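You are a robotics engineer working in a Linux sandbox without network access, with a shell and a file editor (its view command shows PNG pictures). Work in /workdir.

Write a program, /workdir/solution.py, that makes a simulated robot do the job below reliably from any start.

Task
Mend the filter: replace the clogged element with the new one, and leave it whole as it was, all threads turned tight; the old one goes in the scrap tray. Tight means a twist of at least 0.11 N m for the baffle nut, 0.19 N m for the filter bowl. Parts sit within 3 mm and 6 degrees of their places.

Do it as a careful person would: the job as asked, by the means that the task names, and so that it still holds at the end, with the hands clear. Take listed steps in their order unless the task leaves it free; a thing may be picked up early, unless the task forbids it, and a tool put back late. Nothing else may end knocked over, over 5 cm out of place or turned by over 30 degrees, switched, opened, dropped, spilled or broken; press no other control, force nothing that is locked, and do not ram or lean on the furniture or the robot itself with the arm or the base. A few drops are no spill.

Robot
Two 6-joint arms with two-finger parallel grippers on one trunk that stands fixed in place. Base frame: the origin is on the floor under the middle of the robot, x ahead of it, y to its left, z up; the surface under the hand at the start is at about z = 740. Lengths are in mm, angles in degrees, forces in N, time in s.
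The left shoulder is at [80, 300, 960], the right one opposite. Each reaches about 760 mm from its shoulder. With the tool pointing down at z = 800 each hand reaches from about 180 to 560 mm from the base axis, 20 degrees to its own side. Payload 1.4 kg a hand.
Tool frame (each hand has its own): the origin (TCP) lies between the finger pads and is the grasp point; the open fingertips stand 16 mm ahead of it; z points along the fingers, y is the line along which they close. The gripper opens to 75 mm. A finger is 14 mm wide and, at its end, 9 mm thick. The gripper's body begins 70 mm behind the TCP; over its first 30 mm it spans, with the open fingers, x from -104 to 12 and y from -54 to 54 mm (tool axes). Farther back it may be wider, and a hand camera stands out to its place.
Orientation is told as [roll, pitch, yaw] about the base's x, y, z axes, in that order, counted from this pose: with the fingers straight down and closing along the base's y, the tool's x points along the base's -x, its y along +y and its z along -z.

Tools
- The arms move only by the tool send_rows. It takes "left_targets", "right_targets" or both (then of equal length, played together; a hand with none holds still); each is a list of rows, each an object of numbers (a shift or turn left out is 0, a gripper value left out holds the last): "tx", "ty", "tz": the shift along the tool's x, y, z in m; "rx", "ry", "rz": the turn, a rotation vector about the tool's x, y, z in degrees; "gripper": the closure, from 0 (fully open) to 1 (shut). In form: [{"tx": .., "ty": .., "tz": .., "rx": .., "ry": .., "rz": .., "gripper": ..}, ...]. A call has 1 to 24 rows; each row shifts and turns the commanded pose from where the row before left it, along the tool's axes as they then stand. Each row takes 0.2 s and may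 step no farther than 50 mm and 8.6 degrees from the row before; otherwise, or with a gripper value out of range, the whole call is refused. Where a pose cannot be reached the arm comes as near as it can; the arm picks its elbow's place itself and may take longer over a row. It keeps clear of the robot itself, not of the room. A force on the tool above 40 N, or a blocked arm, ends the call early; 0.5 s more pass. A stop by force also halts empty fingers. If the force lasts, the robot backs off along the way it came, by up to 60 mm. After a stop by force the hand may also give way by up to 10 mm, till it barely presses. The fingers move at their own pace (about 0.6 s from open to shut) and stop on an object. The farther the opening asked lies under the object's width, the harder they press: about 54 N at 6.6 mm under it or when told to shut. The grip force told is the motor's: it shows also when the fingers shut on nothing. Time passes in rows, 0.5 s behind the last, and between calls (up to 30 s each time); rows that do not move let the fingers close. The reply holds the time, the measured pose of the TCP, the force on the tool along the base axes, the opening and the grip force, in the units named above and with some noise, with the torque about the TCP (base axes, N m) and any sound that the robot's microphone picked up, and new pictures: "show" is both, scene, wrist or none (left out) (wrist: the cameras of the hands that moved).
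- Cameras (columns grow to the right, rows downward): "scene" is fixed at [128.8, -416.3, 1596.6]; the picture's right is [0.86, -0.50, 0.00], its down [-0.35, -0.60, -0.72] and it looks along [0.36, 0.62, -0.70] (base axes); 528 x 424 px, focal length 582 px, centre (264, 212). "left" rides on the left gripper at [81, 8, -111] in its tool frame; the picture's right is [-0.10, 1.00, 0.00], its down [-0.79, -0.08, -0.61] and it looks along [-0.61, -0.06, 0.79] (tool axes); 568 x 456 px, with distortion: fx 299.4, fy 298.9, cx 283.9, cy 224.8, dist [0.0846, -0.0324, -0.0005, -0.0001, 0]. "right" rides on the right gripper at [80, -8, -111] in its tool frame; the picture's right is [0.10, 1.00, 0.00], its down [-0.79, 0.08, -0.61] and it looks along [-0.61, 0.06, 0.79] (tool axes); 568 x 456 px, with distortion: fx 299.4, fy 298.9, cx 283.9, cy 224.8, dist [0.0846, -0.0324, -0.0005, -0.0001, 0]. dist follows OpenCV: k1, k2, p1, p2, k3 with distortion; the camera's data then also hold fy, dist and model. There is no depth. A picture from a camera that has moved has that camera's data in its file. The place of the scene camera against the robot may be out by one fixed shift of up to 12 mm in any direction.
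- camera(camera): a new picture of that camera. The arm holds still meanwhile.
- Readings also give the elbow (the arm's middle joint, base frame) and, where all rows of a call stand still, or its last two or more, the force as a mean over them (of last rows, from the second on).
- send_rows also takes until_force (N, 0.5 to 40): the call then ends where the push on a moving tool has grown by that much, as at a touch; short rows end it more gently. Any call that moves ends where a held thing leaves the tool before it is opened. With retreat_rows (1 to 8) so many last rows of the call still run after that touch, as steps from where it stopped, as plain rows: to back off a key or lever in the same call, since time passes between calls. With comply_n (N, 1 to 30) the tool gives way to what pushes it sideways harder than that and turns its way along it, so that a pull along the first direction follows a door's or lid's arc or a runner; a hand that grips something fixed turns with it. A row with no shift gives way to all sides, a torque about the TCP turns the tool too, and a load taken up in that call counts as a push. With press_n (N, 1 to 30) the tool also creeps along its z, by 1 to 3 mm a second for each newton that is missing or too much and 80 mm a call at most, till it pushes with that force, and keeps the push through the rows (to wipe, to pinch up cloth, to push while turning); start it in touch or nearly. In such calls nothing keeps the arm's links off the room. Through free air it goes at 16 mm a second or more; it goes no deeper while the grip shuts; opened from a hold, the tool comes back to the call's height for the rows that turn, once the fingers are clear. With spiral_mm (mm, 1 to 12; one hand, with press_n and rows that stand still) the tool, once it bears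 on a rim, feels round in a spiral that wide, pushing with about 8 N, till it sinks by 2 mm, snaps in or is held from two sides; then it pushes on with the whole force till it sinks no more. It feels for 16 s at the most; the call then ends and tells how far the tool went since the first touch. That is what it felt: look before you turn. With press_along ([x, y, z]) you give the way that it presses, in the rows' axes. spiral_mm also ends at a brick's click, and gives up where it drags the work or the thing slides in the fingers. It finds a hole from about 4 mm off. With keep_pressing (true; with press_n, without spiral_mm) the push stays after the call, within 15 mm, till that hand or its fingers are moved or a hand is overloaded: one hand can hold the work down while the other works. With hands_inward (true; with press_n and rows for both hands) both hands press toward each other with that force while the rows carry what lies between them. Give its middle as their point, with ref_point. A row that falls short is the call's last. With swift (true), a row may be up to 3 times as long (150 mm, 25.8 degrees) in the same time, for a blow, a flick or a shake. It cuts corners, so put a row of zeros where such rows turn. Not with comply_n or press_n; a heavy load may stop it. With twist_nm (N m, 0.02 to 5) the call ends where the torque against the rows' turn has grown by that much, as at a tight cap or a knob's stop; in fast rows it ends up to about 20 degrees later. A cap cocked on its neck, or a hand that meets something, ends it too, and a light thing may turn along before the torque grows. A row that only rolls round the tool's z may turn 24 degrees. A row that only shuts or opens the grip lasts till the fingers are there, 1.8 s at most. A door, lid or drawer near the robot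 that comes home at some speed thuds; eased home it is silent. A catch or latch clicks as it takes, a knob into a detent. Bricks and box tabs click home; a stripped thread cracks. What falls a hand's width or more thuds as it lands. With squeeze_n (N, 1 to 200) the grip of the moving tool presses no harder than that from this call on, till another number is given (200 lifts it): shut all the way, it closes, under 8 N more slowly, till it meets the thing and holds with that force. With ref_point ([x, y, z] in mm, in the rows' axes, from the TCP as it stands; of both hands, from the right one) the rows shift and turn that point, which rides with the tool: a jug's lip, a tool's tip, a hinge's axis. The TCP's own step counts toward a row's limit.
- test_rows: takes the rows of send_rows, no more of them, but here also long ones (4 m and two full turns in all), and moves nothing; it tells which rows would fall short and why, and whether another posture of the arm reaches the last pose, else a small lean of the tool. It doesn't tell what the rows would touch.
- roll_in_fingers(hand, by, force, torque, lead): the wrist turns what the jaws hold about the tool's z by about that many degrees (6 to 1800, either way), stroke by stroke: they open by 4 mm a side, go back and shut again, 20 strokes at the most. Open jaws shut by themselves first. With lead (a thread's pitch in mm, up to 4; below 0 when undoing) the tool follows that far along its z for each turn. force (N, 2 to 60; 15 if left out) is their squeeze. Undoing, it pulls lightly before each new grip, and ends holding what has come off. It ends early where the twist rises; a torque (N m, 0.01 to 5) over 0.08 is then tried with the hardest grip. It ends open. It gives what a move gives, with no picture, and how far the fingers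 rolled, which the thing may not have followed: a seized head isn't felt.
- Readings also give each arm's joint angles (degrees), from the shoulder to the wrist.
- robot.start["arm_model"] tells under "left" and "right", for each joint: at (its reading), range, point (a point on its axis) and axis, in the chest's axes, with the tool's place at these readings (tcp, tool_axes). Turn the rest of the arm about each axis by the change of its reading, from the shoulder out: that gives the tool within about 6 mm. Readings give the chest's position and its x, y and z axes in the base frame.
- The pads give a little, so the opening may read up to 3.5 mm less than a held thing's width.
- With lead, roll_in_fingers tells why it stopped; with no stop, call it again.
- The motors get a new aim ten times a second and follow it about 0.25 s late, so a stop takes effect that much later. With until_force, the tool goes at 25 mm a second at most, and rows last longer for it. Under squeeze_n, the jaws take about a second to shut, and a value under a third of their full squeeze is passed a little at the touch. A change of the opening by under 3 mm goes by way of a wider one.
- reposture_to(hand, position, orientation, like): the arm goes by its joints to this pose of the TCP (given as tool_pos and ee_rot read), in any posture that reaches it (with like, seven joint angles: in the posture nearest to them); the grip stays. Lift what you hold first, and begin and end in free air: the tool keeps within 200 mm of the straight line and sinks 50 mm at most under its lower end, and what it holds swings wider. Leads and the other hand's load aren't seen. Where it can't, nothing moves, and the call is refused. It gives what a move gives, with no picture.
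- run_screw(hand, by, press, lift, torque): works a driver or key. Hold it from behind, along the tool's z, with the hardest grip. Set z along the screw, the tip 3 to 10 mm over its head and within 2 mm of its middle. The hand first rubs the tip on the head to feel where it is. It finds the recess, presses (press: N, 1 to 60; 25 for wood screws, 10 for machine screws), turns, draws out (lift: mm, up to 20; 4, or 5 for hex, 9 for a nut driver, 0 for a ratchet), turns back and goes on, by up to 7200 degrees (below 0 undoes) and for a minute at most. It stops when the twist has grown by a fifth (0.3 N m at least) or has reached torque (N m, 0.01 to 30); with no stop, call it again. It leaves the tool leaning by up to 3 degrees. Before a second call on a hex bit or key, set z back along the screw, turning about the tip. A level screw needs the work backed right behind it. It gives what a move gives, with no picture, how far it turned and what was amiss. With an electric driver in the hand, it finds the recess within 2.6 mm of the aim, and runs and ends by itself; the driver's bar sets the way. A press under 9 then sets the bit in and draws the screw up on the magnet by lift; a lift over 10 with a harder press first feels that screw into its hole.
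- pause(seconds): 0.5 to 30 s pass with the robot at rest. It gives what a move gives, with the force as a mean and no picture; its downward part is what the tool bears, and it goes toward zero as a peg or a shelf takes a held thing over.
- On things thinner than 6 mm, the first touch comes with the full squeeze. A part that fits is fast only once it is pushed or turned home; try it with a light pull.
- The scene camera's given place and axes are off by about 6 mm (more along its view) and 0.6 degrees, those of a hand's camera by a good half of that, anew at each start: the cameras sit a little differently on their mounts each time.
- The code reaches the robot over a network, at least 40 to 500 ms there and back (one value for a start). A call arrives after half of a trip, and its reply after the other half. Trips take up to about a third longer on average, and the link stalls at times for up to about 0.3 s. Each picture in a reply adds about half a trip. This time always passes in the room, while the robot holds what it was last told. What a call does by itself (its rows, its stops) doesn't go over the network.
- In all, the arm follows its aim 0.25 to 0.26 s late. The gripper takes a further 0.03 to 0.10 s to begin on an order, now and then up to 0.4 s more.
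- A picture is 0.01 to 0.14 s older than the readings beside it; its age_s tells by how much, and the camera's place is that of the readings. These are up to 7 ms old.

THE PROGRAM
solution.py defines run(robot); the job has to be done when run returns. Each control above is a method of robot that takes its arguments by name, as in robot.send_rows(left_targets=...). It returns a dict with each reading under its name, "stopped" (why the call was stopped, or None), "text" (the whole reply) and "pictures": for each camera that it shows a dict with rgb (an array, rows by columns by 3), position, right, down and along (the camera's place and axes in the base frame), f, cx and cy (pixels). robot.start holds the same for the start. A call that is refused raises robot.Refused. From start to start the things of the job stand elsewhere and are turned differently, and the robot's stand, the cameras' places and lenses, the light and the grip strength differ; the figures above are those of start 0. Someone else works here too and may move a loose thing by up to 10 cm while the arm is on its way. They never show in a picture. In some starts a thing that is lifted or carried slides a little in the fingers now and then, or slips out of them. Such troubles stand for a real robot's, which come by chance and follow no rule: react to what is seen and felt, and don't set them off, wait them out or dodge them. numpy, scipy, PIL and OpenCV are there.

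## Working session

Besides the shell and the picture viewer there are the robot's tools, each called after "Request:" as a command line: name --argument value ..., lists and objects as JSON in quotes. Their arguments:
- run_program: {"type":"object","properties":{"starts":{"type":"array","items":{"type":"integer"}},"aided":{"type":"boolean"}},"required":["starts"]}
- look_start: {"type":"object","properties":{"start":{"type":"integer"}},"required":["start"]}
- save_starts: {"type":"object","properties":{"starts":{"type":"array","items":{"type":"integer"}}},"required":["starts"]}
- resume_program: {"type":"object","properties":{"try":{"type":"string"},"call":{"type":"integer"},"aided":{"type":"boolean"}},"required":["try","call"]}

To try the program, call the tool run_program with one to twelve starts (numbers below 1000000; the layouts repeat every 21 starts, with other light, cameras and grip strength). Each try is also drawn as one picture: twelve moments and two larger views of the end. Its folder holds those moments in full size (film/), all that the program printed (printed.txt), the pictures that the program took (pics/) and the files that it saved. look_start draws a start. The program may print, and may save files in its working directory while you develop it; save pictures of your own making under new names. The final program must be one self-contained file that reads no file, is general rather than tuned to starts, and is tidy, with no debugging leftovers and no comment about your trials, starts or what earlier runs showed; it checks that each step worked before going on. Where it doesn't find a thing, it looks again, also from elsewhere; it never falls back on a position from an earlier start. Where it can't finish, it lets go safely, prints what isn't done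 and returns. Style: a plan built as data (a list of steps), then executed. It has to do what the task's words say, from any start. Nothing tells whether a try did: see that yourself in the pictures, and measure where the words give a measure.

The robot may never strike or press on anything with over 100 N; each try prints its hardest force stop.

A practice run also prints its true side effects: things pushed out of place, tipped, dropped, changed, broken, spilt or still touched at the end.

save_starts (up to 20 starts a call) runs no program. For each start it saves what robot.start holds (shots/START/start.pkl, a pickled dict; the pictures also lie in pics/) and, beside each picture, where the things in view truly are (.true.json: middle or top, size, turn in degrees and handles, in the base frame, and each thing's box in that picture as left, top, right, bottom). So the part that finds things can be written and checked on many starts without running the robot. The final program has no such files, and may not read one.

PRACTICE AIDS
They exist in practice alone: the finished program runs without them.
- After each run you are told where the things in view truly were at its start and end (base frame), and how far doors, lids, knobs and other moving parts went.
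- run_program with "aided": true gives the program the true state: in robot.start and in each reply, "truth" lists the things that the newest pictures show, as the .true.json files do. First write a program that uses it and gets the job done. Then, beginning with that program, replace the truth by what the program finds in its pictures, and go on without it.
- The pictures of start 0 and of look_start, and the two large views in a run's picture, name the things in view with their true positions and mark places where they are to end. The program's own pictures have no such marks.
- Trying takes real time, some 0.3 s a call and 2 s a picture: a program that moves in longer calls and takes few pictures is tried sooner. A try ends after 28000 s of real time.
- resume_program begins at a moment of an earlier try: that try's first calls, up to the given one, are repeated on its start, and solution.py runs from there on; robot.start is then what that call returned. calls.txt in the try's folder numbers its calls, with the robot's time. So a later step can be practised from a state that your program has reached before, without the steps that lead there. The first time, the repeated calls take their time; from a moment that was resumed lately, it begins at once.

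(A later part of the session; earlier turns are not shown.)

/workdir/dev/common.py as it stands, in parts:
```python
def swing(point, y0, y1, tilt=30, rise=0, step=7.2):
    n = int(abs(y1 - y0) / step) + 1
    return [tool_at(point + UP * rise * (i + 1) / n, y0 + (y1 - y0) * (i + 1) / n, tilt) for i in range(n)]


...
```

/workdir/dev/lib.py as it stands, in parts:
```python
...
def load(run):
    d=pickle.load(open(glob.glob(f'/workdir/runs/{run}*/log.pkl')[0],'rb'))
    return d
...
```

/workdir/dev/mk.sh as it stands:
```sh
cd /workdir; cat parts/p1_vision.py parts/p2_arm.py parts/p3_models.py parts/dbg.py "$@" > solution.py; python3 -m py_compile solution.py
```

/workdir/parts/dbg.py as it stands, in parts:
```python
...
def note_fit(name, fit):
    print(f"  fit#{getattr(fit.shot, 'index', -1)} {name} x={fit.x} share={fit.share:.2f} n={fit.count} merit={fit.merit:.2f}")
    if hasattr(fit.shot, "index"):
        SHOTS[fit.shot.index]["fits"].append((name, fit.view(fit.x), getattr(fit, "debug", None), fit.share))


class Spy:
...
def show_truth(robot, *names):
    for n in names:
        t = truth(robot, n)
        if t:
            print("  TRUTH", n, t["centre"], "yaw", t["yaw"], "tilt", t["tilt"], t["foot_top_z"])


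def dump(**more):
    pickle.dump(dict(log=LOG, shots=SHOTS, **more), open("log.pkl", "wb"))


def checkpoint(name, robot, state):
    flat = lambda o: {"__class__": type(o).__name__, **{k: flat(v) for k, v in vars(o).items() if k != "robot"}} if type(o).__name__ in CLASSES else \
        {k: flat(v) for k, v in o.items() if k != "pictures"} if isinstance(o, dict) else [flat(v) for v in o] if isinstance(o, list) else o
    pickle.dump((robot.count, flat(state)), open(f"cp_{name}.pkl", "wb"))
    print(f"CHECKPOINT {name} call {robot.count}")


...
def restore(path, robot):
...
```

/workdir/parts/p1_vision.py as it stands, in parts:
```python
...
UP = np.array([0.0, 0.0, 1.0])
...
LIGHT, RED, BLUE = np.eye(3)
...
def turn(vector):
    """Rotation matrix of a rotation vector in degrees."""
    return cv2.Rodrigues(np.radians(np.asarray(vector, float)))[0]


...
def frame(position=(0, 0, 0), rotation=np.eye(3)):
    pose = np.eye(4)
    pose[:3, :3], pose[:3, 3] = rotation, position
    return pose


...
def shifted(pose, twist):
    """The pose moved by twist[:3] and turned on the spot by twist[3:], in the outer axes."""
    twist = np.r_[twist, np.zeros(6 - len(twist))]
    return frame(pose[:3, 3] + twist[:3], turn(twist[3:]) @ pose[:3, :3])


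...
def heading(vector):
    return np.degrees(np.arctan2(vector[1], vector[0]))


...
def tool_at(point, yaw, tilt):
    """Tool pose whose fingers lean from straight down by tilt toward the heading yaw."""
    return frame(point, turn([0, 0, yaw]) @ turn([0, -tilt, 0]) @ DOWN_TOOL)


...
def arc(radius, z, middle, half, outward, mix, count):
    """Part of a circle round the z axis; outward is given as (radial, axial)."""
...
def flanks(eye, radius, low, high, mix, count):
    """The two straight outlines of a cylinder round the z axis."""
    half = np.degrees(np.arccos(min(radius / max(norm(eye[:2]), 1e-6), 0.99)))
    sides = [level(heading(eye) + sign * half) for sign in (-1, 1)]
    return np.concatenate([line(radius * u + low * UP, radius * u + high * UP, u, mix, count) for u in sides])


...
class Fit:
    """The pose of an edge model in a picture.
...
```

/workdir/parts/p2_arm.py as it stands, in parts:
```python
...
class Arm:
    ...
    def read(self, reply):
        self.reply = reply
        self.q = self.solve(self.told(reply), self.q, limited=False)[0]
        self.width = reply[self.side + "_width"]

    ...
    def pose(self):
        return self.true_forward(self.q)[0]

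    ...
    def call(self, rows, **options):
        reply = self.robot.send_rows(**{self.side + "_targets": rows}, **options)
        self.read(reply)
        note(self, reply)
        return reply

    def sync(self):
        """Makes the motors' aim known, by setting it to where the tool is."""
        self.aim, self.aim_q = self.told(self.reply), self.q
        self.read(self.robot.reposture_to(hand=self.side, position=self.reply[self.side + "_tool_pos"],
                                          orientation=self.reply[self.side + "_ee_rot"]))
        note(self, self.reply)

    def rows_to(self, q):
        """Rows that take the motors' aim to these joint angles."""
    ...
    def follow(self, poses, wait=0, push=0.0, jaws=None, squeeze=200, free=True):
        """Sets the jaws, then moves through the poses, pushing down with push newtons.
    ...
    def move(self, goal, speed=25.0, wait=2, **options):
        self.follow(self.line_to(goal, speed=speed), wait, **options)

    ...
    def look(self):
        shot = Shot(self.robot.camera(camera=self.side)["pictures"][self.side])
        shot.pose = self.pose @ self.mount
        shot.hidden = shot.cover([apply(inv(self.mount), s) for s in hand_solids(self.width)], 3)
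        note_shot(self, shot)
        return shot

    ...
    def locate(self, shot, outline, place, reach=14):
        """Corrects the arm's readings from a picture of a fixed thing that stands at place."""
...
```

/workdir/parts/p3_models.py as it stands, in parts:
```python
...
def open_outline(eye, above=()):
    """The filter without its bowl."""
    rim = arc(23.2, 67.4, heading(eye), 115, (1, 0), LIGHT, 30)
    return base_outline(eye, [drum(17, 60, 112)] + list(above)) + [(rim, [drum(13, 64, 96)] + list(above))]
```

View /workdir/dev/z.png

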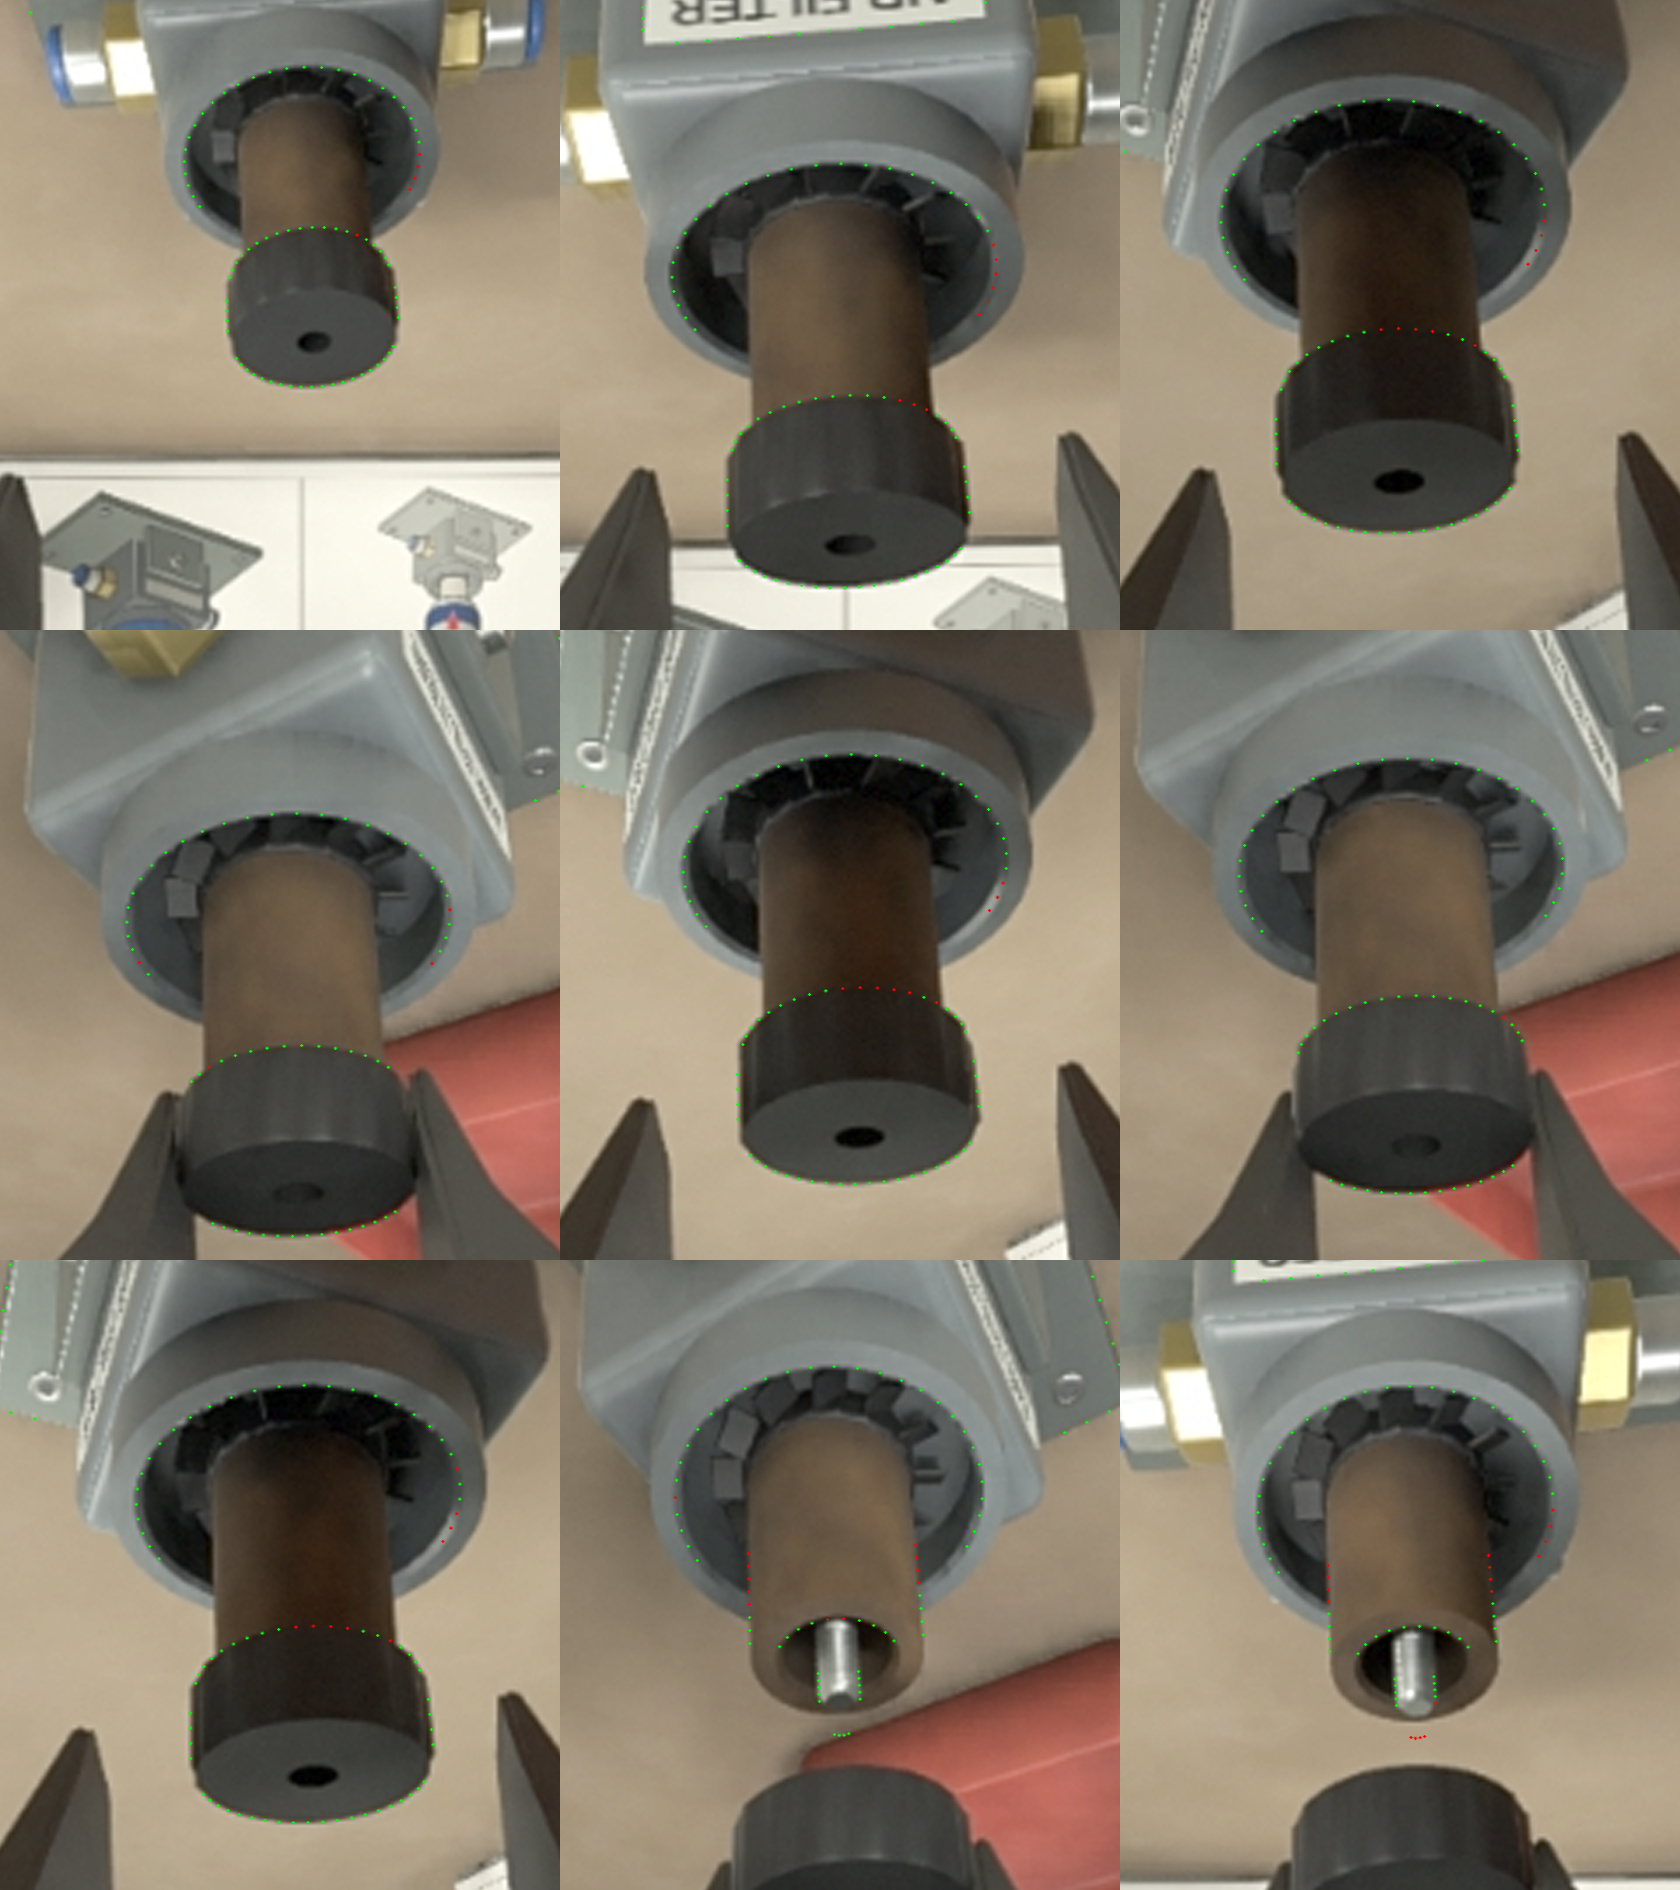

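```bash
cd /workdir && cat >> parts/p3_models.py <<'E'


def nut_outline(eye):
    front = heading(eye)
    return [(np.concatenate([arc(15.2, 0, front, 80, (1, -1), LIGHT, 20), flanks(eye, 15.83, 2, 11, LIGHT, 4),
                             arc(15.2, 12.7, front + 180, 80, (1, 1), LIGHT, 20)]), [])]


def element_outline(eye):
    front = heading(eye)
    return [(np.concatenate([arc(12.5, 0, front, 70, (1, -1), RED - LIGHT, 12), flanks(eye, 12.5, 2, 30, RED - LIGHT, 10),
                             arc(12.5, 32, front + 180, 80, (1, 1), RED - LIGHT, 14),
                             arc(8.9, 32, front, 180, (1, 0), LIGHT, 20)]), [])]
E
cat >> dev/common.py <<'E'


def held(a, shot, outline, grip, reach=10):
    fit = Fit(shot, outline, lambda x: inv(a.mount) @ shifted(grip, x), np.diag([3, 1, 3, .7, 2, .7]) ** 2, reach)
    note_fit("held", fit)
    return shifted(grip, fit.x)


def attitude(pose):
    return f"{pose[:3, 3]} axis {np.degrees(pose[:2, 2])}"


def hold_at(grip, point, yaw):
    """tool pose that puts the part upright at point"""
    up = grip[:3, 2]
    rough = tool_at(point, yaw, np.degrees(np.arctan2(-up[0], -up[2])))
    return frame(point - rough[:3, :3] @ grip[:3, 3], rough[:3, :3])


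def orbit(pose, centre, by, rise=0, step=7.2):
    n = int(abs(by) / step) + 1
    return [frame(centre + rise * (i + 1) / n * UP, turn([0, 0, by * (i + 1) / n])) @ frame(-centre) @ pose for i in range(n)]


def tz(a, n=1):
    v = []
    for _ in range(n):
        a.read(a.robot.pause(seconds=0.5)); v.append(a.reply[a.side + "_ft_torque"])
    print("    T", np.array(v).T.tolist(), a.reply[a.side + "_grasp_force"], [x for x in a.reply["text"].split("\n") if not x.startswith(("left", "right", "time", "chest"))])


def lift_test(a):
    p0 = a.pose
    a.follow([shifted(p0, [0, 0, 4]), shifted(p0, [0, 0, 8])], wait=2, free=False)
    rise = a.pose[2, 3] - p0[2, 3]
    print("    rise", rise)
    if rise < 4:
        a.call(a.rows_to(a.q))
    return rise > 4
E
cat > dev/e5.py <<'E'


def run(robot):
    robot = Spy(robot)
    try:
        S = restore("008*/cp_nut_off.pkl", robot)
        a, place = S["a"], S["place"]
        C = place[:3, 3]; yaw = heading(C - a.pivots[0])
        a.sync(); a.friction = np.c_[np.zeros(6), a.BAND]
        grip = inv(tool_at(18 * UP, 0, 30))
        outline = lambda eye: open_outline(eye)
        for attempt in range(4):
            for z in (116, 110, 106):
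                a.move(hold_at(grip, C + z * UP, yaw), speed=4)
                s = a.look(); grip = held(a, s, nut_outline, grip); a.locate(s, outline, place)
                print("  est", attitude(a.pose @ grip)); show_truth(robot, "baffle nut")
            a.move(hold_at(grip, C + 102 * UP, yaw), speed=2, push=2.5, free=False)
            s = a.look(); g2 = held(a, s, nut_outline, grip); a.locate(s, outline, place)
            print("  est", attitude(a.pose @ g2)); show_truth(robot, "baffle nut")
            P = hold_at(grip, C + 102 * UP, yaw)
            path = orbit(P, C, 65)
            a.follow(path, wait=2, push=2.5, free=False)
            s = a.look(); g2 = held(a, s, nut_outline, grip); a.locate(s, outline, place)
            print("  est", attitude(a.pose @ g2)); show_truth(robot, "baffle nut")
            P = hold_at(grip, C + 102 * UP, yaw + 65)
            a.follow(orbit(P, C, -130), wait=2, push=2.5, free=False)
            s = a.look(); g2 = held(a, s, nut_outline, grip); a.locate(s, outline, place)
            print("  est", attitude(a.pose @ g2)); show_truth(robot, "baffle nut")
            if not lift_test(a):
                break
            a.follow(orbit(hold_at(grip, C + 118 * UP, yaw - 65), C, 65), wait=2)
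        else:
            return
        checkpoint("caught", robot, dict(a=a, place=place))
        h = 5.6
        for k in range(18):
            print("stroke", k)
            P = C + (110 + h) * UP
            a.follow(swing(P, yaw - 65, yaw + 65), wait=2, jaws=50, free=False)
            if k in (0, 3):
                a.locate(a.look(), outline, place); show_truth(robot, "baffle nut")
            a.follow(swing(P, yaw + 65, yaw - 65, rise=-.36), wait=2, jaws=0, squeeze=8, free=False)
            h = max(h - .36, 0)
            if k > 12:
                tz(a, 2)
                a.locate(a.look(), outline, place); show_truth(robot, "baffle nut")
            if k == 13:
                checkpoint("near", robot, dict(a=a, place=place))
        checkpoint("snug", robot, dict(a=a, place=place))
        P = C + 110 * UP
        a.follow(swing(P, yaw - 65, yaw + 10), wait=2, jaws=50, free=False)
        for sq in (5, 8, 12, 18, 28, 200):
            print("squeeze", sq)
            a.follow(swing(P, yaw + 10, yaw, step=2), wait=2, jaws=0, squeeze=sq, free=False)
            a.follow(swing(P, yaw, yaw - 20, step=3), wait=0, free=False)
            tz(a, 3)
            a.look(); show_truth(robot, "baffle nut")
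            a.follow(swing(P, yaw - 20, yaw + 10), wait=2, jaws=50, free=False)
    finally:
        dump()
E
sh dev/mk.sh dev/common.py dev/e5.py
```

```text
(no output)
```

Request:
resume_program --try "runs/008_start3" --call 167 --aided true

```text
start 3: the program ran to its end; ended at 754 s after 111 calls; force stops 0; side effects: none; picture: runs/010_start3/film.png
truly, at the start (base frame, mm): element middle [283.0, -1.0, 756.0], turned -79.0 degrees; baffle nut middle [437.0, -55.0, 842.0], turned -135.0 degrees; filter bowl middle [437.0, -55.0, 844.0], turned -135.0 degrees; scrap tray top [600.0, 65.0, 744.0], turned -135.0 degrees; leaflet middle [600.0, -344.0, 873.0], turned -143.0 degrees; scrap tray middle [600.0, 65.0, 757.0], turned -135.0 degrees
truly, at the end (base frame, mm): element middle [283.0, -1.0, 756.0], turned -79.0 degrees; baffle nut middle [437.0, -55.0, 842.0], turned -134.0 degrees; filter bowl middle [282.0, -48.0, 786.0], turned -132.0 degrees; clogged element middle [437.0, -55.0, 820.0], turned -135.0 degrees; scrap tray top [600.0, 65.0, 744.0], turned -135.0 degrees; leaflet middle [600.0, -344.0, 873.0], turned -143.0 degrees; scrap tray middle [600.0, 65.0, 757.0], turned -135.0 degrees
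 0 [836.0, 849.0]
  250 t=707.6 l p=[435.26 -51.96 846.54] lead=[ 0.54  1.39 -1.89  1.01  1.17  0.63] F=[-1.2, 2.6, 0.1] T=[0.05, -0.01, 0.03] w=49.9 g=0.1  
squeeze 12
  251 t=711.4 l p=[435.95 -53.08 847.62] lead=[-0.06 -0.9  -0.28 -0.2  -0.74 -2.4 ] F=[1.4, -1.5, -0.1] T=[0.0, 0.0, 0.29] w=31.0 g=11.0  
  252 t=713.5 l p=[433.82 -48.2  846.57] lead=[ 0.07  1.69 -2.23  0.51 -1.07 -2.27] F=[-2.4, 1.9, -0.4] T=[-0.03, 0.01, 0.14] w=31.1 g=10.8  
    T [[-0.06, -0.07, 0.05], [0.05, 0.03, -0.03], [0.14, 0.11, 0.1]] 10.1 []
  TRUTH baffle nut [437.0, -55.0, 842.0] yaw -111.0 tilt 0 [836.0, 849.0]
  257 t=719.5 l p=[435.89 -53.26 847.02] lead=[ 0.46  1.28 -1.65  1.07  1.08  0.58] F=[-1.0, 1.6, 0.1] T=[-0.01, -0.02, -0.05] w=49.3 g=0.2  
squeeze 18
  258 t=723.1 l p=[436.45 -53.15 847.61] lead=[-0.04 -1.05  0.   -0.42 -0.94 -3.07] F=[1.9, -3.1, -0.8] T=[0.08, 0.06, 0.38] w=30.6 g=14.4  
  259 t=725.1 l p=[434.33 -49.28 846.56] lead=[-0.01  1.88 -2.73  1.38 -1.19 -2.41] F=[-3.1, 1.8, -0.4] T=[0.03, 0.04, 0.19] w=31.3 g=16.7  
    T [[0.02, 0.09, 0.09], [-0.04, -0.05, -0.14], [0.16, 0.13, 0.16]] 15.1 []
  TRUTH baffle nut [437.0, -55.0, 842.0] yaw -113.0 tilt 0 [836.0, 849.0]
  264 t=731.2 l p=[435.97 -52.26 846.73] lead=[ 0.54  1.23 -1.56  0.82  1.07  0.62] F=[-1.1, 3.0, -0.1] T=[-0.06, 0.02, -0.06] w=50.0 g=0.1  
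squeeze 28
  265 t=734.9 l p=[436.45 -53.26 847.81] lead=[-0.07 -0.98 -0.1  -0.3  -0.96 -2.92] F=[1.6, -2.6, -1.1] T=[0.12, 0.07, 0.45] w=30.2 g=25.7  
  266 t=736.9 l p=[436.18 -52.16 846.8 ] lead=[-0.12  1.5  -2.17  1.75 -1.83 -4.91] F=[-2.0, -0.1, -0.7] T=[0.11, -0.02, 0.52] w=30.4 g=28.3  
    T [[0.03, 0.04, -0.02], [0.01, 0.01, 0.05], [0.41, 0.41, 0.37]] 28.3 []
  TRUTH baffle nut [437.0, -55.0, 842.0] yaw -128.0 tilt 0 [836.0, 849.0]
  271 t=743.0 l p=[436.26 -52.44 846.22] lead=[ 0.53  1.34 -1.99  1.42  0.94  0.39] F=[-0.9, 1.6, -0.7] T=[-0.01, 0.02, -0.04] w=49.6 g=0.2  
squeeze 200
  272 t=745.6 l p=[437.34 -53.79 847.28] lead=[-0.1  -1.06 -0.17  0.07 -1.49 -4.37] F=[1.1, -4.4, 0.4] T=[0.24, -0.04, 0.73] w=30.5 g=53.6  
  273 t=747.7 l p=[435.86 -51.21 846.09] lead=[-0.2   1.59 -2.44  1.88 -2.46 -5.75] F=[-2.9, 0.3, 0.0] T=[0.16, -0.16, 0.87] w=30.0 g=53.3  
    T [[0.33, 0.19, 0.17], [-0.2, -0.05, 0.0], [0.85, 0.78, 0.66]] 53.1 []
  TRUTH baffle nut [437.0, -55.0, 842.0] yaw -134.0 tilt 0 [836.0, 849.0]
  278 t=753.7 l p=[435.99 -52.96 848.01] lead=[ 0.43  1.58 -2.03  1.41  0.85  0.5 ] F=[-0.8, 1.0, 0.6] T=[0.0, -0.01, -0.03] w=50.2 g=0.0
```

```bash
cd /workdir && cut -c1-175 runs/010_start3/printed.txt | head -190
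```

```text
  168 t=433.8 l p=[433.2  -53.81 883.71] lead=[-0.13 -0.4   0.58 -0.58 -0.14  0.05] F=[1.8, -1.7, 0.6] T=[0.04, 0.02, -0.01] w=31.0 g=16.0  
  169 t=435.4 l p=[435.9  -54.17 874.28] lead=[-0.29  1.16  1.25 -1.46  0.43  0.71] F=[0.3, 0.4, 1.0] T=[0.04, 0.03, -0.01] w=31.0 g=16.5  
  fit#0 held x=[ 0.89  0.02 -0.32 -0.06 -0.09  0.03] share=1.00 n=34 merit=0.99
  fit#0 locate x=[ 0.74 -0.61  1.3  -0.06  0.11 -0.05] share=0.95 n=62 merit=0.85
  est [435.89 -53.96 857.43] axis [ 0.18 -0.47]
  TRUTH baffle nut [436.0, -54.0, 864.0] yaw -158.0 tilt 1 [857.0, 870.0]
  171 t=437.3 l p=[436.08 -55.8  867.79] lead=[-0.16  1.1   1.2  -1.47 -0.06  0.71] F=[0.0, -0.5, 1.1] T=[0.0, 0.04, -0.01] w=31.0 g=15.5  
  fit#1 held x=[ 0.05  0.01 -0.08 -0.06  0.06  0.04] share=0.85 n=29 merit=0.83
  fit#1 locate x=[0.44 0.83 0.03 0.1  0.   0.03] share=0.90 n=61 merit=0.82
  est [435.7  -54.13 849.71] axis [ 0.21 -0.48]
  TRUTH baffle nut [436.0, -55.0, 856.0] yaw -158.0 tilt 0 [849.0, 863.0]
  173 t=439.1 l p=[436.46 -55.11 862.92] lead=[-0.05  1.29  0.6  -0.95 -0.01  0.05] F=[0.5, 0.3, 0.3] T=[0.01, 0.04, 0.02] w=31.0 g=16.0  
  fit#2 held x=[ 0.01  0.03  0.01 -0.01 -0.13  0.01] share=0.76 n=26 merit=0.74
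  fit#2 locate x=[ 0.17  0.1  -0.03  0.06  0.01 -0.04] share=0.94 n=64 merit=0.85
  est [435.88 -54.25 844.76] axis [-0.07 -0.07]
  TRUTH baffle nut [436.0, -55.0, 851.0] yaw -158.0 tilt 1 [844.0, 858.0]
  175 t=441.1 l p=[437.72 -55.88 860.98] lead=[-0.02  2.23 -0.36  0.2  -0.    0.11] F=[-1.2, 2.8, 3.1] T=[0.05, -0.03, -0.03] w=30.3 g=15.7  
  fit#3 held x=[-1.56  0.03  0.75  0.   -0.56 -0.  ] share=0.77 n=27 merit=0.71
  fit#3 locate x=[-0.01  0.06  0.27  0.07 -0.01 -0.02] share=0.94 n=63 merit=0.87
  est [438.27 -56.22 843.25] axis [-0.57  0.32]
  TRUTH baffle nut [438.0, -57.0, 850.0] yaw -151.0 tilt 1 [843.0, 857.0]
  177 t=444.6 l p=[440.6  -55.44 860.84] lead=[ 0.35  1.93  0.06  1.32 -0.13  0.5 ] F=[-0.9, 3.1, 2.1] T=[-0.01, 0.08, -0.05] w=30.2 g=16.0  
  fit#4 held x=[-1.45  0.09  0.54  0.04 -0.43 -0.02] share=0.77 n=27 merit=0.75
  fit#4 locate x=[ 1.92  0.33 -0.59 -0.46 -0.61  0.21] share=0.98 n=45 merit=0.89
  est [443.17 -55.08 842.38] axis [-1.26  0.62]
  TRUTH baffle nut [443.0, -55.0, 850.0] yaw -85.0 tilt 1 [843.0, 857.0]
  179 t=450.1 l p=[438.38 -53.67 858.95] lead=[-0.07  2.   -0.39  1.13 -0.5  -0.96] F=[-3.0, 2.4, 1.8] T=[0.01, 0.02, 0.06] w=30.1 g=16.5  
  fit#5 held x=[-1.41  0.05  0.34  0.03 -0.55 -0.02] share=0.76 n=26 merit=0.74
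  fit#5 locate x=[-1.19 -0.68  0.34 -0.06 -0.05 -0.32] share=0.94 n=46 merit=0.82
  est [437.23 -54.57 841.55] axis [-0.07  0.14]
  TRUTH baffle nut [437.0, -55.0, 848.0] yaw 147.0 tilt 0 [842.0, 855.0]
  181 t=451.9 l p=[437.33 -54.59 861.58] lead=[-0.04 -1.55 -1.6   1.5  -0.04  0.32] F=[-1.1, 0.8, -6.5] T=[-0.07, -0.08, 0.03] w=30.1 g=15.9  
    rise 2.300586490398132
  182 t=452.7 l p=[437.22 -54.97 860.38] lead=[-0.04 -0.08 -0.13  0.23 -0.01 -0.05] F=[0.4, 0.0, -2.4] T=[-0.05, 0.03, 0.03] w=30.1 g=15.8  
CHECKPOINT caught call 182
stroke 0
  183 t=458.0 l p=[436.11 -54.55 855.01] lead=[ 0.18  1.84 -2.21  1.53  0.54  0.71] F=[-2.3, 3.4, -0.3] T=[-0.06, 0.0, -0.02] w=50.5 g=0.1  
  fit#6 locate x=[ 0.66  0.86 -0.5   0.04  0.15  0.26] share=0.96 n=50 merit=0.87
  TRUTH baffle nut [437.0, -55.0, 848.0] yaw 147.0 tilt 0 [842.0, 855.0]
  185 t=464.8 l p=[437.8  -54.63 855.27] lead=[-0.19  1.4  -1.26  1.09 -0.73 -1.13] F=[-2.0, 2.1, 0.3] T=[-0.04, 0.06, 0.02] w=31.1 g=10.7  
stroke 1
  186 t=470.1 l p=[437.32 -54.81 856.  ] lead=[ 0.34  1.58 -1.39  1.05  0.81  1.05] F=[-1.7, 2.7, 0.1] T=[-0.01, 0.01, -0.05] w=50.1 g=0.1  
  187 t=476.6 l p=[437.89 -53.93 855.96] lead=[-0.21  1.69 -1.52  1.17 -1.   -1.2 ] F=[-2.6, 1.6, -1.3] T=[0.12, 0.16, 0.05] w=31.1 g=10.4  
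stroke 2
  188 t=481.9 l p=[436.5 -54.1 855.5] lead=[ 0.29  1.94 -2.1   1.42  0.71  1.02] F=[-1.6, 3.8, -0.4] T=[-0.02, -0.01, -0.02] w=50.1 g=0.1  
  189 t=488.4 l p=[437.9  -53.54 855.96] lead=[-0.17  1.44 -0.94  0.57 -0.99 -1.21] F=[-2.0, 1.6, -0.4] T=[0.08, 0.11, 0.03] w=30.6 g=10.6  
stroke 3
  190 t=493.7 l p=[436.61 -54.61 856.  ] lead=[ 0.26  1.78 -1.6   1.01  0.68  0.87] F=[-2.2, 3.5, -0.5] T=[-0.01, -0.03, -0.03] w=49.4 g=0.0  
  fit#7 locate x=[-0.2  -0.13 -0.43  0.05 -0.03  0.14] share=0.96 n=49 merit=0.90
  TRUTH baffle nut [437.0, -55.0, 847.0] yaw 119.0 tilt 0 [841.0, 854.0]
  192 t=500.4 l p=[437.77 -53.55 854.65] lead=[-0.16  1.75 -1.77  1.4  -0.96 -1.54] F=[-1.8, 1.9, -0.2] T=[0.06, 0.16, 0.04] w=30.9 g=11.0  
stroke 4
  193 t=505.7 l p=[436.01 -54.45 855.77] lead=[ 0.22  2.07 -2.12  1.35  0.67  0.96] F=[-3.0, 3.2, -1.4] T=[-0.02, -0.02, 0.02] w=49.7 g=0.1  
  194 t=512.2 l p=[437.58 -53.67 856.06] lead=[-0.12  1.93 -1.74  1.21 -0.75 -1.27] F=[-2.1, 1.2, 0.2] T=[0.1, 0.16, 0.01] w=31.6 g=11.6  
stroke 5
  195 t=517.5 l p=[435.99 -54.13 855.07] lead=[ 0.24  2.13 -2.32  1.44  0.64  0.7 ] F=[-2.2, 3.7, -0.3] T=[0.0, 0.01, -0.05] w=50.3 g=0.0  
  196 t=524.0 l p=[437.77 -53.77 854.76] lead=[-0.17  1.65 -1.39  0.97 -0.89 -1.06] F=[-2.5, 1.4, -0.2] T=[0.12, 0.09, 0.04] w=30.7 g=10.3  
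stroke 6
  197 t=529.4 l p=[436.38 -53.73 854.68] lead=[ 0.32  2.   -2.05  1.21  0.72  0.72] F=[-2.2, 3.5, -0.4] T=[-0.06, 0.02, -0.02] w=49.7 g=0.1  
  198 t=535.9 l p=[437.47 -54.15 854.86] lead=[-0.15  1.99 -1.99  1.57 -0.71 -1.55] F=[-2.3, 2.5, -0.1] T=[0.06, 0.19, 0.04] w=30.7 g=10.9  
stroke 7
  199 t=541.2 l p=[436.28 -53.63 854.48] lead=[ 0.33  2.13 -2.27  1.4   0.76  0.95] F=[-2.6, 2.8, -0.6] T=[-0.02, 0.0, -0.03] w=49.7 g=0.0  
  200 t=547.8 l p=[437.76 -53.35 854.76] lead=[-0.09  2.01 -1.96  1.43 -0.79 -1.45] F=[-1.9, 2.4, -0.2] T=[0.05, 0.14, 0.04] w=31.5 g=8.7  
stroke 8
  201 t=553.1 l p=[436.   -54.95 854.87] lead=[ 0.31  1.88 -1.58  0.89  1.05  0.79] F=[-1.9, 3.3, 0.6] T=[-0.03, 0.01, -0.03] w=50.3 g=0.0  
  202 t=559.6 l p=[437.64 -53.45 854.66] lead=[-0.13  2.23 -2.3   1.67 -0.84 -1.2 ] F=[-2.2, 1.6, 0.7] T=[0.12, 0.16, 0.04] w=30.8 g=10.8  
stroke 9
  203 t=565.0 l p=[435.58 -54.34 853.99] lead=[ 0.33  1.8  -1.52  0.67  1.08  0.69] F=[-2.9, 3.5, -0.2] T=[-0.03, 0.0, -0.06] w=50.1 g=0.1  
  204 t=571.5 l p=[437.66 -53.46 854.17] lead=[-0.05  1.83 -1.59  1.08 -0.6  -1.34] F=[-1.2, 1.4, 0.5] T=[0.05, 0.16, 0.05] w=30.7 g=11.1  
stroke 10
  205 t=576.9 l p=[435.07 -54.03 854.28] lead=[ 0.26  2.23 -2.21  1.07  0.9   0.54] F=[-3.2, 2.7, -0.6] T=[0.02, 0.0, -0.02] w=49.7 g=0.1  
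  206 t=583.3 l p=[437.44 -53.34 854.26] lead=[-0.1   2.36 -2.49  1.83 -0.77 -1.48] F=[-2.3, 2.9, -0.7] T=[0.02, 0.12, 0.03] w=31.4 g=9.3  
stroke 11
  207 t=588.6 l p=[434.84 -52.92 853.68] lead=[ 0.34  2.71 -3.15  1.74  0.98  0.79] F=[-1.8, 2.6, 0.1] T=[-0.04, 0.02, 0.01] w=50.4 g=0.0  
  208 t=595.1 l p=[437.64 -53.64 853.47] lead=[-0.09  2.   -1.92  1.4  -0.68 -1.37] F=[-1.9, 1.2, 0.8] T=[0.09, 0.17, 0.07] w=31.4 g=10.7  
stroke 12
  209 t=600.4 l p=[435.54 -53.12 853.48] lead=[ 0.35  2.56 -2.87  1.65  0.88  0.83] F=[-3.1, 2.2, 0.0] T=[-0.01, 0.01, -0.02] w=50.1 g=0.1  
  210 t=606.9 l p=[437.52 -53.05 853.67] lead=[-0.07  2.35 -2.43  1.66 -0.71 -1.04] F=[-3.5, 3.1, 0.0] T=[-0.04, -0.05, 0.05] w=30.4 g=10.2  
stroke 13
  211 t=612.2 l p=[434.94 -53.41 852.78] lead=[ 0.31  2.56 -2.92  1.64  0.97  0.76] F=[-2.3, 3.1, -1.1] T=[-0.04, 0.02, -0.06] w=49.7 g=0.0  
  212 t=618.8 l p=[437.61 -52.94 853.  ] lead=[ 0.1   2.27 -2.44  1.71 -0.25 -1.14] F=[-3.0, 1.9, 0.3] T=[0.03, 0.15, 0.05] w=31.2 g=10.7  
    T [[0.06, 0.04], [0.14, 0.09], [0.03, 0.07]] 11.0 []
  fit#8 locate x=[-0.14 -0.57  0.3  -0.02 -0.03 -0.19] share=0.92 n=47 merit=0.83
  TRUTH baffle nut [437.0, -55.0, 843.0] yaw 141.0 tilt 0 [837.0, 850.0]
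CHECKPOINT near call 215
stroke 14
  216 t=626.7 l p=[434.8  -53.93 852.6 ] lead=[ 0.32  2.04 -1.85  0.7   1.15  0.54] F=[-2.3, 3.5, -1.0] T=[-0.01, 0.04, -0.02] w=49.9 g=0.1  
  217 t=633.2 l p=[437.86 -53.1  852.59] lead=[ 0.07  2.19 -2.28  1.64 -0.36 -1.16] F=[-1.7, 1.8, 0.4] T=[0.1, 0.12, 0.06] w=31.1 g=11.1  
    T [[0.06, 0.06], [0.1, 0.08], [0.06, 0.03]] 10.8 []
  fit#9 locate x=[-0.17 -0.2   0.   -0.02 -0.01 -0.01] share=0.88 n=45 merit=0.84
  TRUTH baffle nut [437.0, -55.0, 843.0] yaw 13.0 tilt 0 [836.0, 849.0]
stroke 15
  221 t=641.0 l p=[434.94 -53.83 853.1 ] lead=[ 0.36  2.28 -2.1   0.92  1.22  0.75] F=[-2.2, 2.6, -0.5] T=[0.0, 0.0, -0.02] w=50.3 g=0.1  
  222 t=647.9 l p=[437.57 -51.97 853.07] lead=[ 0.04  2.67 -2.93  2.05 -0.78 -1.89] F=[-3.4, 1.1, -0.4] T=[-0.03, -0.07, 0.21] w=31.2 g=9.8  
    T [[0.05, 0.01], [0.14, 0.07], [0.11, 0.11]] 10.1 []
  fit#10 locate x=[ 0.45  0.2  -0.16  0.04  0.03 -0.01] share=0.94 n=49 merit=0.85
  TRUTH baffle nut [437.0, -55.0, 842.0] yaw -104.0 tilt 0 [836.0, 849.0]
stroke 16
  226 t=655.8 l p=[434.39 -53.13 853.25] lead=[ 0.38  2.6  -2.61  1.17  1.27  1.01] F=[-1.7, 2.8, -0.3] T=[-0.01, -0.01, -0.06] w=50.2 g=0.0  
  227 t=662.4 l p=[435.82 -59.3  853.65] lead=[-0.38  2.19 -2.14  2.15  0.36 -1.17] F=[-3.0, 1.1, -0.5] T=[-0.01, -0.04, 0.1] w=30.9 g=5.1  
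    T [[0.02, -0.01], [-0.03, -0.07], [0.08, 0.09]] 4.8 []
  fit#11 locate x=[-0.52 -0.74  0.21 -0.04 -0.07 -0.12] share=0.91 n=42 merit=0.83
  TRUTH baffle nut [437.0, -55.0, 842.0] yaw -106.0 tilt 0 [836.0, 849.0]
stroke 17
  231 t=670.5 l p=[435.03 -52.74 852.95] lead=[ 0.4   2.81 -3.12  1.66  1.06  0.76] F=[-2.4, 4.5, -0.4] T=[-0.05, -0.01, 0.0] w=49.8 g=0.1  
  232 t=677.0 l p=[437.35 -54.42 853.34] lead=[-0.04  2.41 -2.45  1.93 -0.27 -1.61] F=[-3.6, 0.6, 0.1] T=[0.05, 0.04, 0.22] w=31.4 g=7.8  
    T [[0.05, 0.04], [0.06, 0.05], [0.15, 0.12]] 8.2 []
  fit#12 locate x=[-0.12  0.12 -0.45  0.02  0.03 -0.  ] share=0.94 n=48 merit=0.85
  TRUTH baffle nut [437.0, -55.0, 842.0] yaw -108.0 tilt 0 [836.0, 849.0]
CHECKPOINT snug call 235
  236 t=683.3 l p=[434.6  -53.56 847.03] lead=[ 0.25  1.31 -1.65  0.87  0.81  0.55] F=[-0.8, 0.9, 0.2] T=[-0.06, 0.0, -0.03] w=50.2 g=0.1  
squeeze 5
  237 t=687.6 l p=[434.76 -52.33 848.14] lead=[-0.18 -0.82 -0.17 -0.74 -0.8  -1.58] F=[1.4, -2.0, -0.5] T=[0.0, 0.03, 0.19] w=31.3 g=5.9  
  238 t=689.7 l p=[433.41 -47.81 846.77] lead=[-0.01  1.89 -2.51  0.64 -1.26 -1.92] F=[-2.1, 2.9, 0.5] T=[-0.01, -0.04, 0.07] w=31.0 g=3.8  
    T [[0.0, -0.02, 0.01], [-0.01, -0.04, -0.03], [0.04, 0.03, 0.02]] 2.1 []
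  TRUTH baffle nut [437.0, -55.0, 842.0] yaw -108.0 tilt 0 [836.0, 849.0]
  243 t=695.7 l p=[434.89 -52.67 847.93] lead=[ 0.38  1.49 -1.74  0.81  0.92  0.58] F=[-1.7, 1.2, 0.2] T=[-0.06, -0.01, -0.04] w=49.7 g=0.0  
squeeze 8
  244 t=699.5 l p=[435.86 -52.7  848.82] lead=[-0.03 -0.81 -0.12 -0.56 -0.72 -2.38] F=[1.0, -1.5, -0.8] T=[0.01, 0.05, 0.33] w=30.9 g=11.3  
  245 t=701.6 l p=[433.73 -48.7  847.86] lead=[-0.03  2.02 -2.58  0.89 -1.25 -2.24] F=[-2.9, 3.0, 0.0] T=[-0.06, 0.0, 0.1] w=30.9 g=7.6  
    T [[-0.02, 0.01, 0.01], [0.01, -0.05, -0.04], [0.09, 0.08, 0.09]] 6.7 []
  TRUTH baffle nut [437.0, -55.0, 842.0] yaw -110.0 tilt 0 [836.0, 849.0]
  250 t=707.6 l p=[435.26 -51.96 846.54] lead=[ 0.54  1.39 -1.89  1.01  1.17  0.63] F=[-1.2, 2.6, 0.1] T=[0.05, -0.01, 0.03] w=49.9 g=0.1  
squeeze 12
  251 t=711.4 l p=[435.95 -53.08 847.62] lead=[-0.06 -0.9  -0.28 -0.2  -0.74 -2.4 ] F=[1.4, -1.5, -0.1] T=[0.0, 0.0, 0.29] w=31.0 g=11.0  
  252 t=713.5 l p=[433.82 -48.2  846.57] lead=[ 0.07  1.69 -2.23  0.51 -1.07 -2.27] F=[-2.4, 1.9, -0.4] T=[-0.03, 0.01, 0.14] w=31.1 g=10.8  
    T [[-0.06, -0.07, 0.05], [0.05, 0.03, -0.03], [0.14, 0.11, 0.1]] 10.1 []
  TRUTH baffle nut [437.0, -55.0, 842.0] yaw -111.0 tilt 0 [836.0, 849.0]
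  257 t=719.5 l p=[435.89 -53.26 847.02] lead=[ 0.46  1.28 -1.65  1.07  1.08  0.58] F=[-1.0, 1.6, 0.1] T=[-0.01, -0.02, -0.05] w=49.3 g=0.2  
squeeze 18
  258 t=723.1 l p=[436.45 -53.15 847.61] lead=[-0.04 -1.05  0.   -0.42 -0.94 -3.07] F=[1.9, -3.1, -0.8] T=[0.08, 0.06, 0.38] w=30.6 g=14.4  
  259 t=725.1 l p=[434.33 -49.28 846.56] lead=[-0.01  1.88 -2.73  1.38 -1.19 -2.41] F=[-3.1, 1.8, -0.4] T=[0.03, 0.04, 0.19] w=31.3 g=16.7  
    T [[0.02, 0.09, 0.09], [-0.04, -0.05, -0.14], [0.16, 0.13, 0.16]] 15.1 []
  TRUTH baffle nut [437.0, -55.0, 842.0] yaw -113.0 tilt 0 [836.0, 849.0]
  264 t=731.2 l p=[435.97 -52.26 846.73] lead=[ 0.54  1.23 -1.56  0.82  1.07  0.62] F=[-1.1, 3.0, -0.1] T=[-0.06, 0.02, -0.06] w=50.0 g=0.1  
squeeze 28
  265 t=734.9 l p=[436.45 -53.26 847.81] lead=[-0.07 -0.98 -0.1  -0.3  -0.96 -2.92] F=[1.6, -2.6, -1.1] T=[0.12, 0.07, 0.45] w=30.2 g=25.7  
  266 t=736.9 l p=[436.18 -52.16 846.8 ] lead=[-0.12  1.5  -2.17  1.75 -1.83 -4.91] F=[-2.0, -0.1, -0.7] T=[0.11, -0.02, 0.52] w=30.4 g=28.3  
    T [[0.03, 0.04, -0.02], [0.01, 0.01, 0.05], [0.41, 0.41, 0.37]] 28.3 []
  TRUTH baffle nut [437.0, -55.0, 842.0] yaw -128.0 tilt 0 [836.0, 849.0]
  271 t=743.0 l p=[436.26 -52.44 846.22] lead=[ 0.53  1.34 -1.99  1.42  0.94  0.39] F=[-0.9, 1.6, -0.7] T=[-0.01, 0.02, -0.04] w=49.6 g=0.2  
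squeeze 200
  272 t=745.6 l p=[437.34 -53.79 847.28] lead=[-0.1  -1.06 -0.17  0.07 -1.49 -4.37] F=[1.1, -4.4, 0.4] T=[0.24, -0.04, 0.73] w=30.5 g=53.6  
  273 t=747.7 l p=[435.86 -51.21 846.09] lead=[-0.2   1.59 -2.44  1.88 -2.46 -5.75] F=[-2.9, 0.3, 0.0] T=[0.16, -0.16, 0.87] w=30.0 g=53.3  
    T [[0.33, 0.19, 0.17], [-0.2, -0.05, 0.0], [0.85, 0.78, 0.66]] 53.1 []
  TRUTH baffle nut [437.0, -55.0, 842.0] yaw -134.0 tilt 0 [836.0, 849.0]
  278 t=753.7 l p=[435.99 -52.96 848.01] lead=[ 0.43  1.58 -2.03  1.41  0.85  0.5 ] F=[-0.8, 1.0, 0.6] T=[0.0, -0.01, -0.03] w=50.2 g=0.0  
```

```bash
cd /workdir && cat > dev/lay.py <<'E'
import json,glob,numpy as np,cv2
def things(n):
    T={}
    for k in (n,n+21):
        for f in glob.glob(f'/workdir/shots/{k}/pics/*.true.json'):
            j=json.load(open(f));j=j['things'] if isinstance(j,dict) and 'things' in j else j
            for t in j:
                if 'centre' in t or 'middle' in t: T[t['name']]=t
    return T
if __name__=='__main__':
  ims=[]
  for n in range(21):
    im=np.full((420,330,3),255,np.uint8);P=lambda p:(int((p[0])*.35),int((500-p[1])*.35))
    T=things(n)
    for nm,t in T.items():
        c=t.get('centre',t.get('middle'));s=t['size'];y=np.radians(t['yaw']);R=np.array([[np.cos(y),-np.sin(y)],[np.sin(y),np.cos(y)]])
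        pts=np.array([P(np.array(c[:2])+R@[i*s[0]/2,j*s[1]/2]) for i,j in ((1,1),(1,-1),(-1,-1),(-1,1))])
        cv2.polylines(im,[pts],True,{'element':(0,160,0),'scrap tray':(0,0,255),'filter bowl':(255,0,0),'leaflet':(0,0,0)}.get(nm,(170,170,170)),1)
    for s in (1,-1): cv2.circle(im,P((60,300*s)),4,(0,0,0));cv2.circle(im,P((60,300*s)),int(600*.35),(220,220,220));cv2.circle(im,P((397,300*s)),3,(255,0,255))
    cv2.putText(im,str(n),(5,15),0,.5,0);ims.append(im)
    print(n,[ (nm,T[nm].get('centre')[:2],T[nm]['yaw']) for nm in ('element','leaflet') if nm in T])
  cv2.imwrite('/workdir/dev/z.png',np.vstack([np.hstack(ims[i:i+7]) for i in (0,7,14)]))
E
python3 dev/lay.py
```

```text
0 [('element', [517.0, 20.0], -23.0), ('leaflet', [718.0, 111.0], -91.0)]
1 [('element', [461.0, 63.0], -168.0), ('leaflet', [625.0, -158.0], -133.0)]
2 [('element', [556.0, -30.0], -156.0)]
3 [('element', [283.0, -1.0], -79.0), ('leaflet', [600.0, -344.0], -143.0)]
4 [('element', [571.0, 8.0], 30.0)]
5 [('element', [533.0, -249.0], -97.0)]
6 [('element', [401.0, -158.0], 10.0), ('leaflet', [566.0, -350.0], -134.0)]
7 [('element', [448.0, -176.0], -10.0)]
8 [('element', [356.0, 65.0], 172.0), ('leaflet', [728.0, -203.0], -123.0)]
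9 [('element', [369.0, -175.0], -159.0), ('leaflet', [714.0, -178.0], -129.0)]
10 [('element', [509.0, -205.0], 103.0), ('leaflet', [646.0, -319.0], -129.0)]
11 [('element', [319.0, -92.0], -153.0), ('leaflet', [639.0, -252.0], -155.0)]
12 [('element', [337.0, -112.0], -57.0), ('leaflet', [574.0, -286.0], -120.0)]
13 [('element', [451.0, -237.0], 166.0)]
14 [('leaflet', [767.0, 35.0], -94.0)]
15 [('element', [321.0, -110.0], -51.0), ('leaflet', [676.0, -250.0], -145.0)]
16 [('element', [509.0, -100.0], 113.0), ('leaflet', [669.0, -290.0], -138.0)]
17 [('element', [401.0, 47.0], -3.0), ('leaflet', [777.0, 83.0], -87.0)]
18 [('element', [470.0, -116.0], 8.0), ('leaflet', [563.0, -318.0], -134.0)]
19 [('element', [402.0, 29.0], 141.0), ('leaflet', [640.0, -325.0], -141.0)]
20 [('element', [494.0, -188.0], 7.0), ('leaflet', [796.0, -105.0], -75.0)]
```

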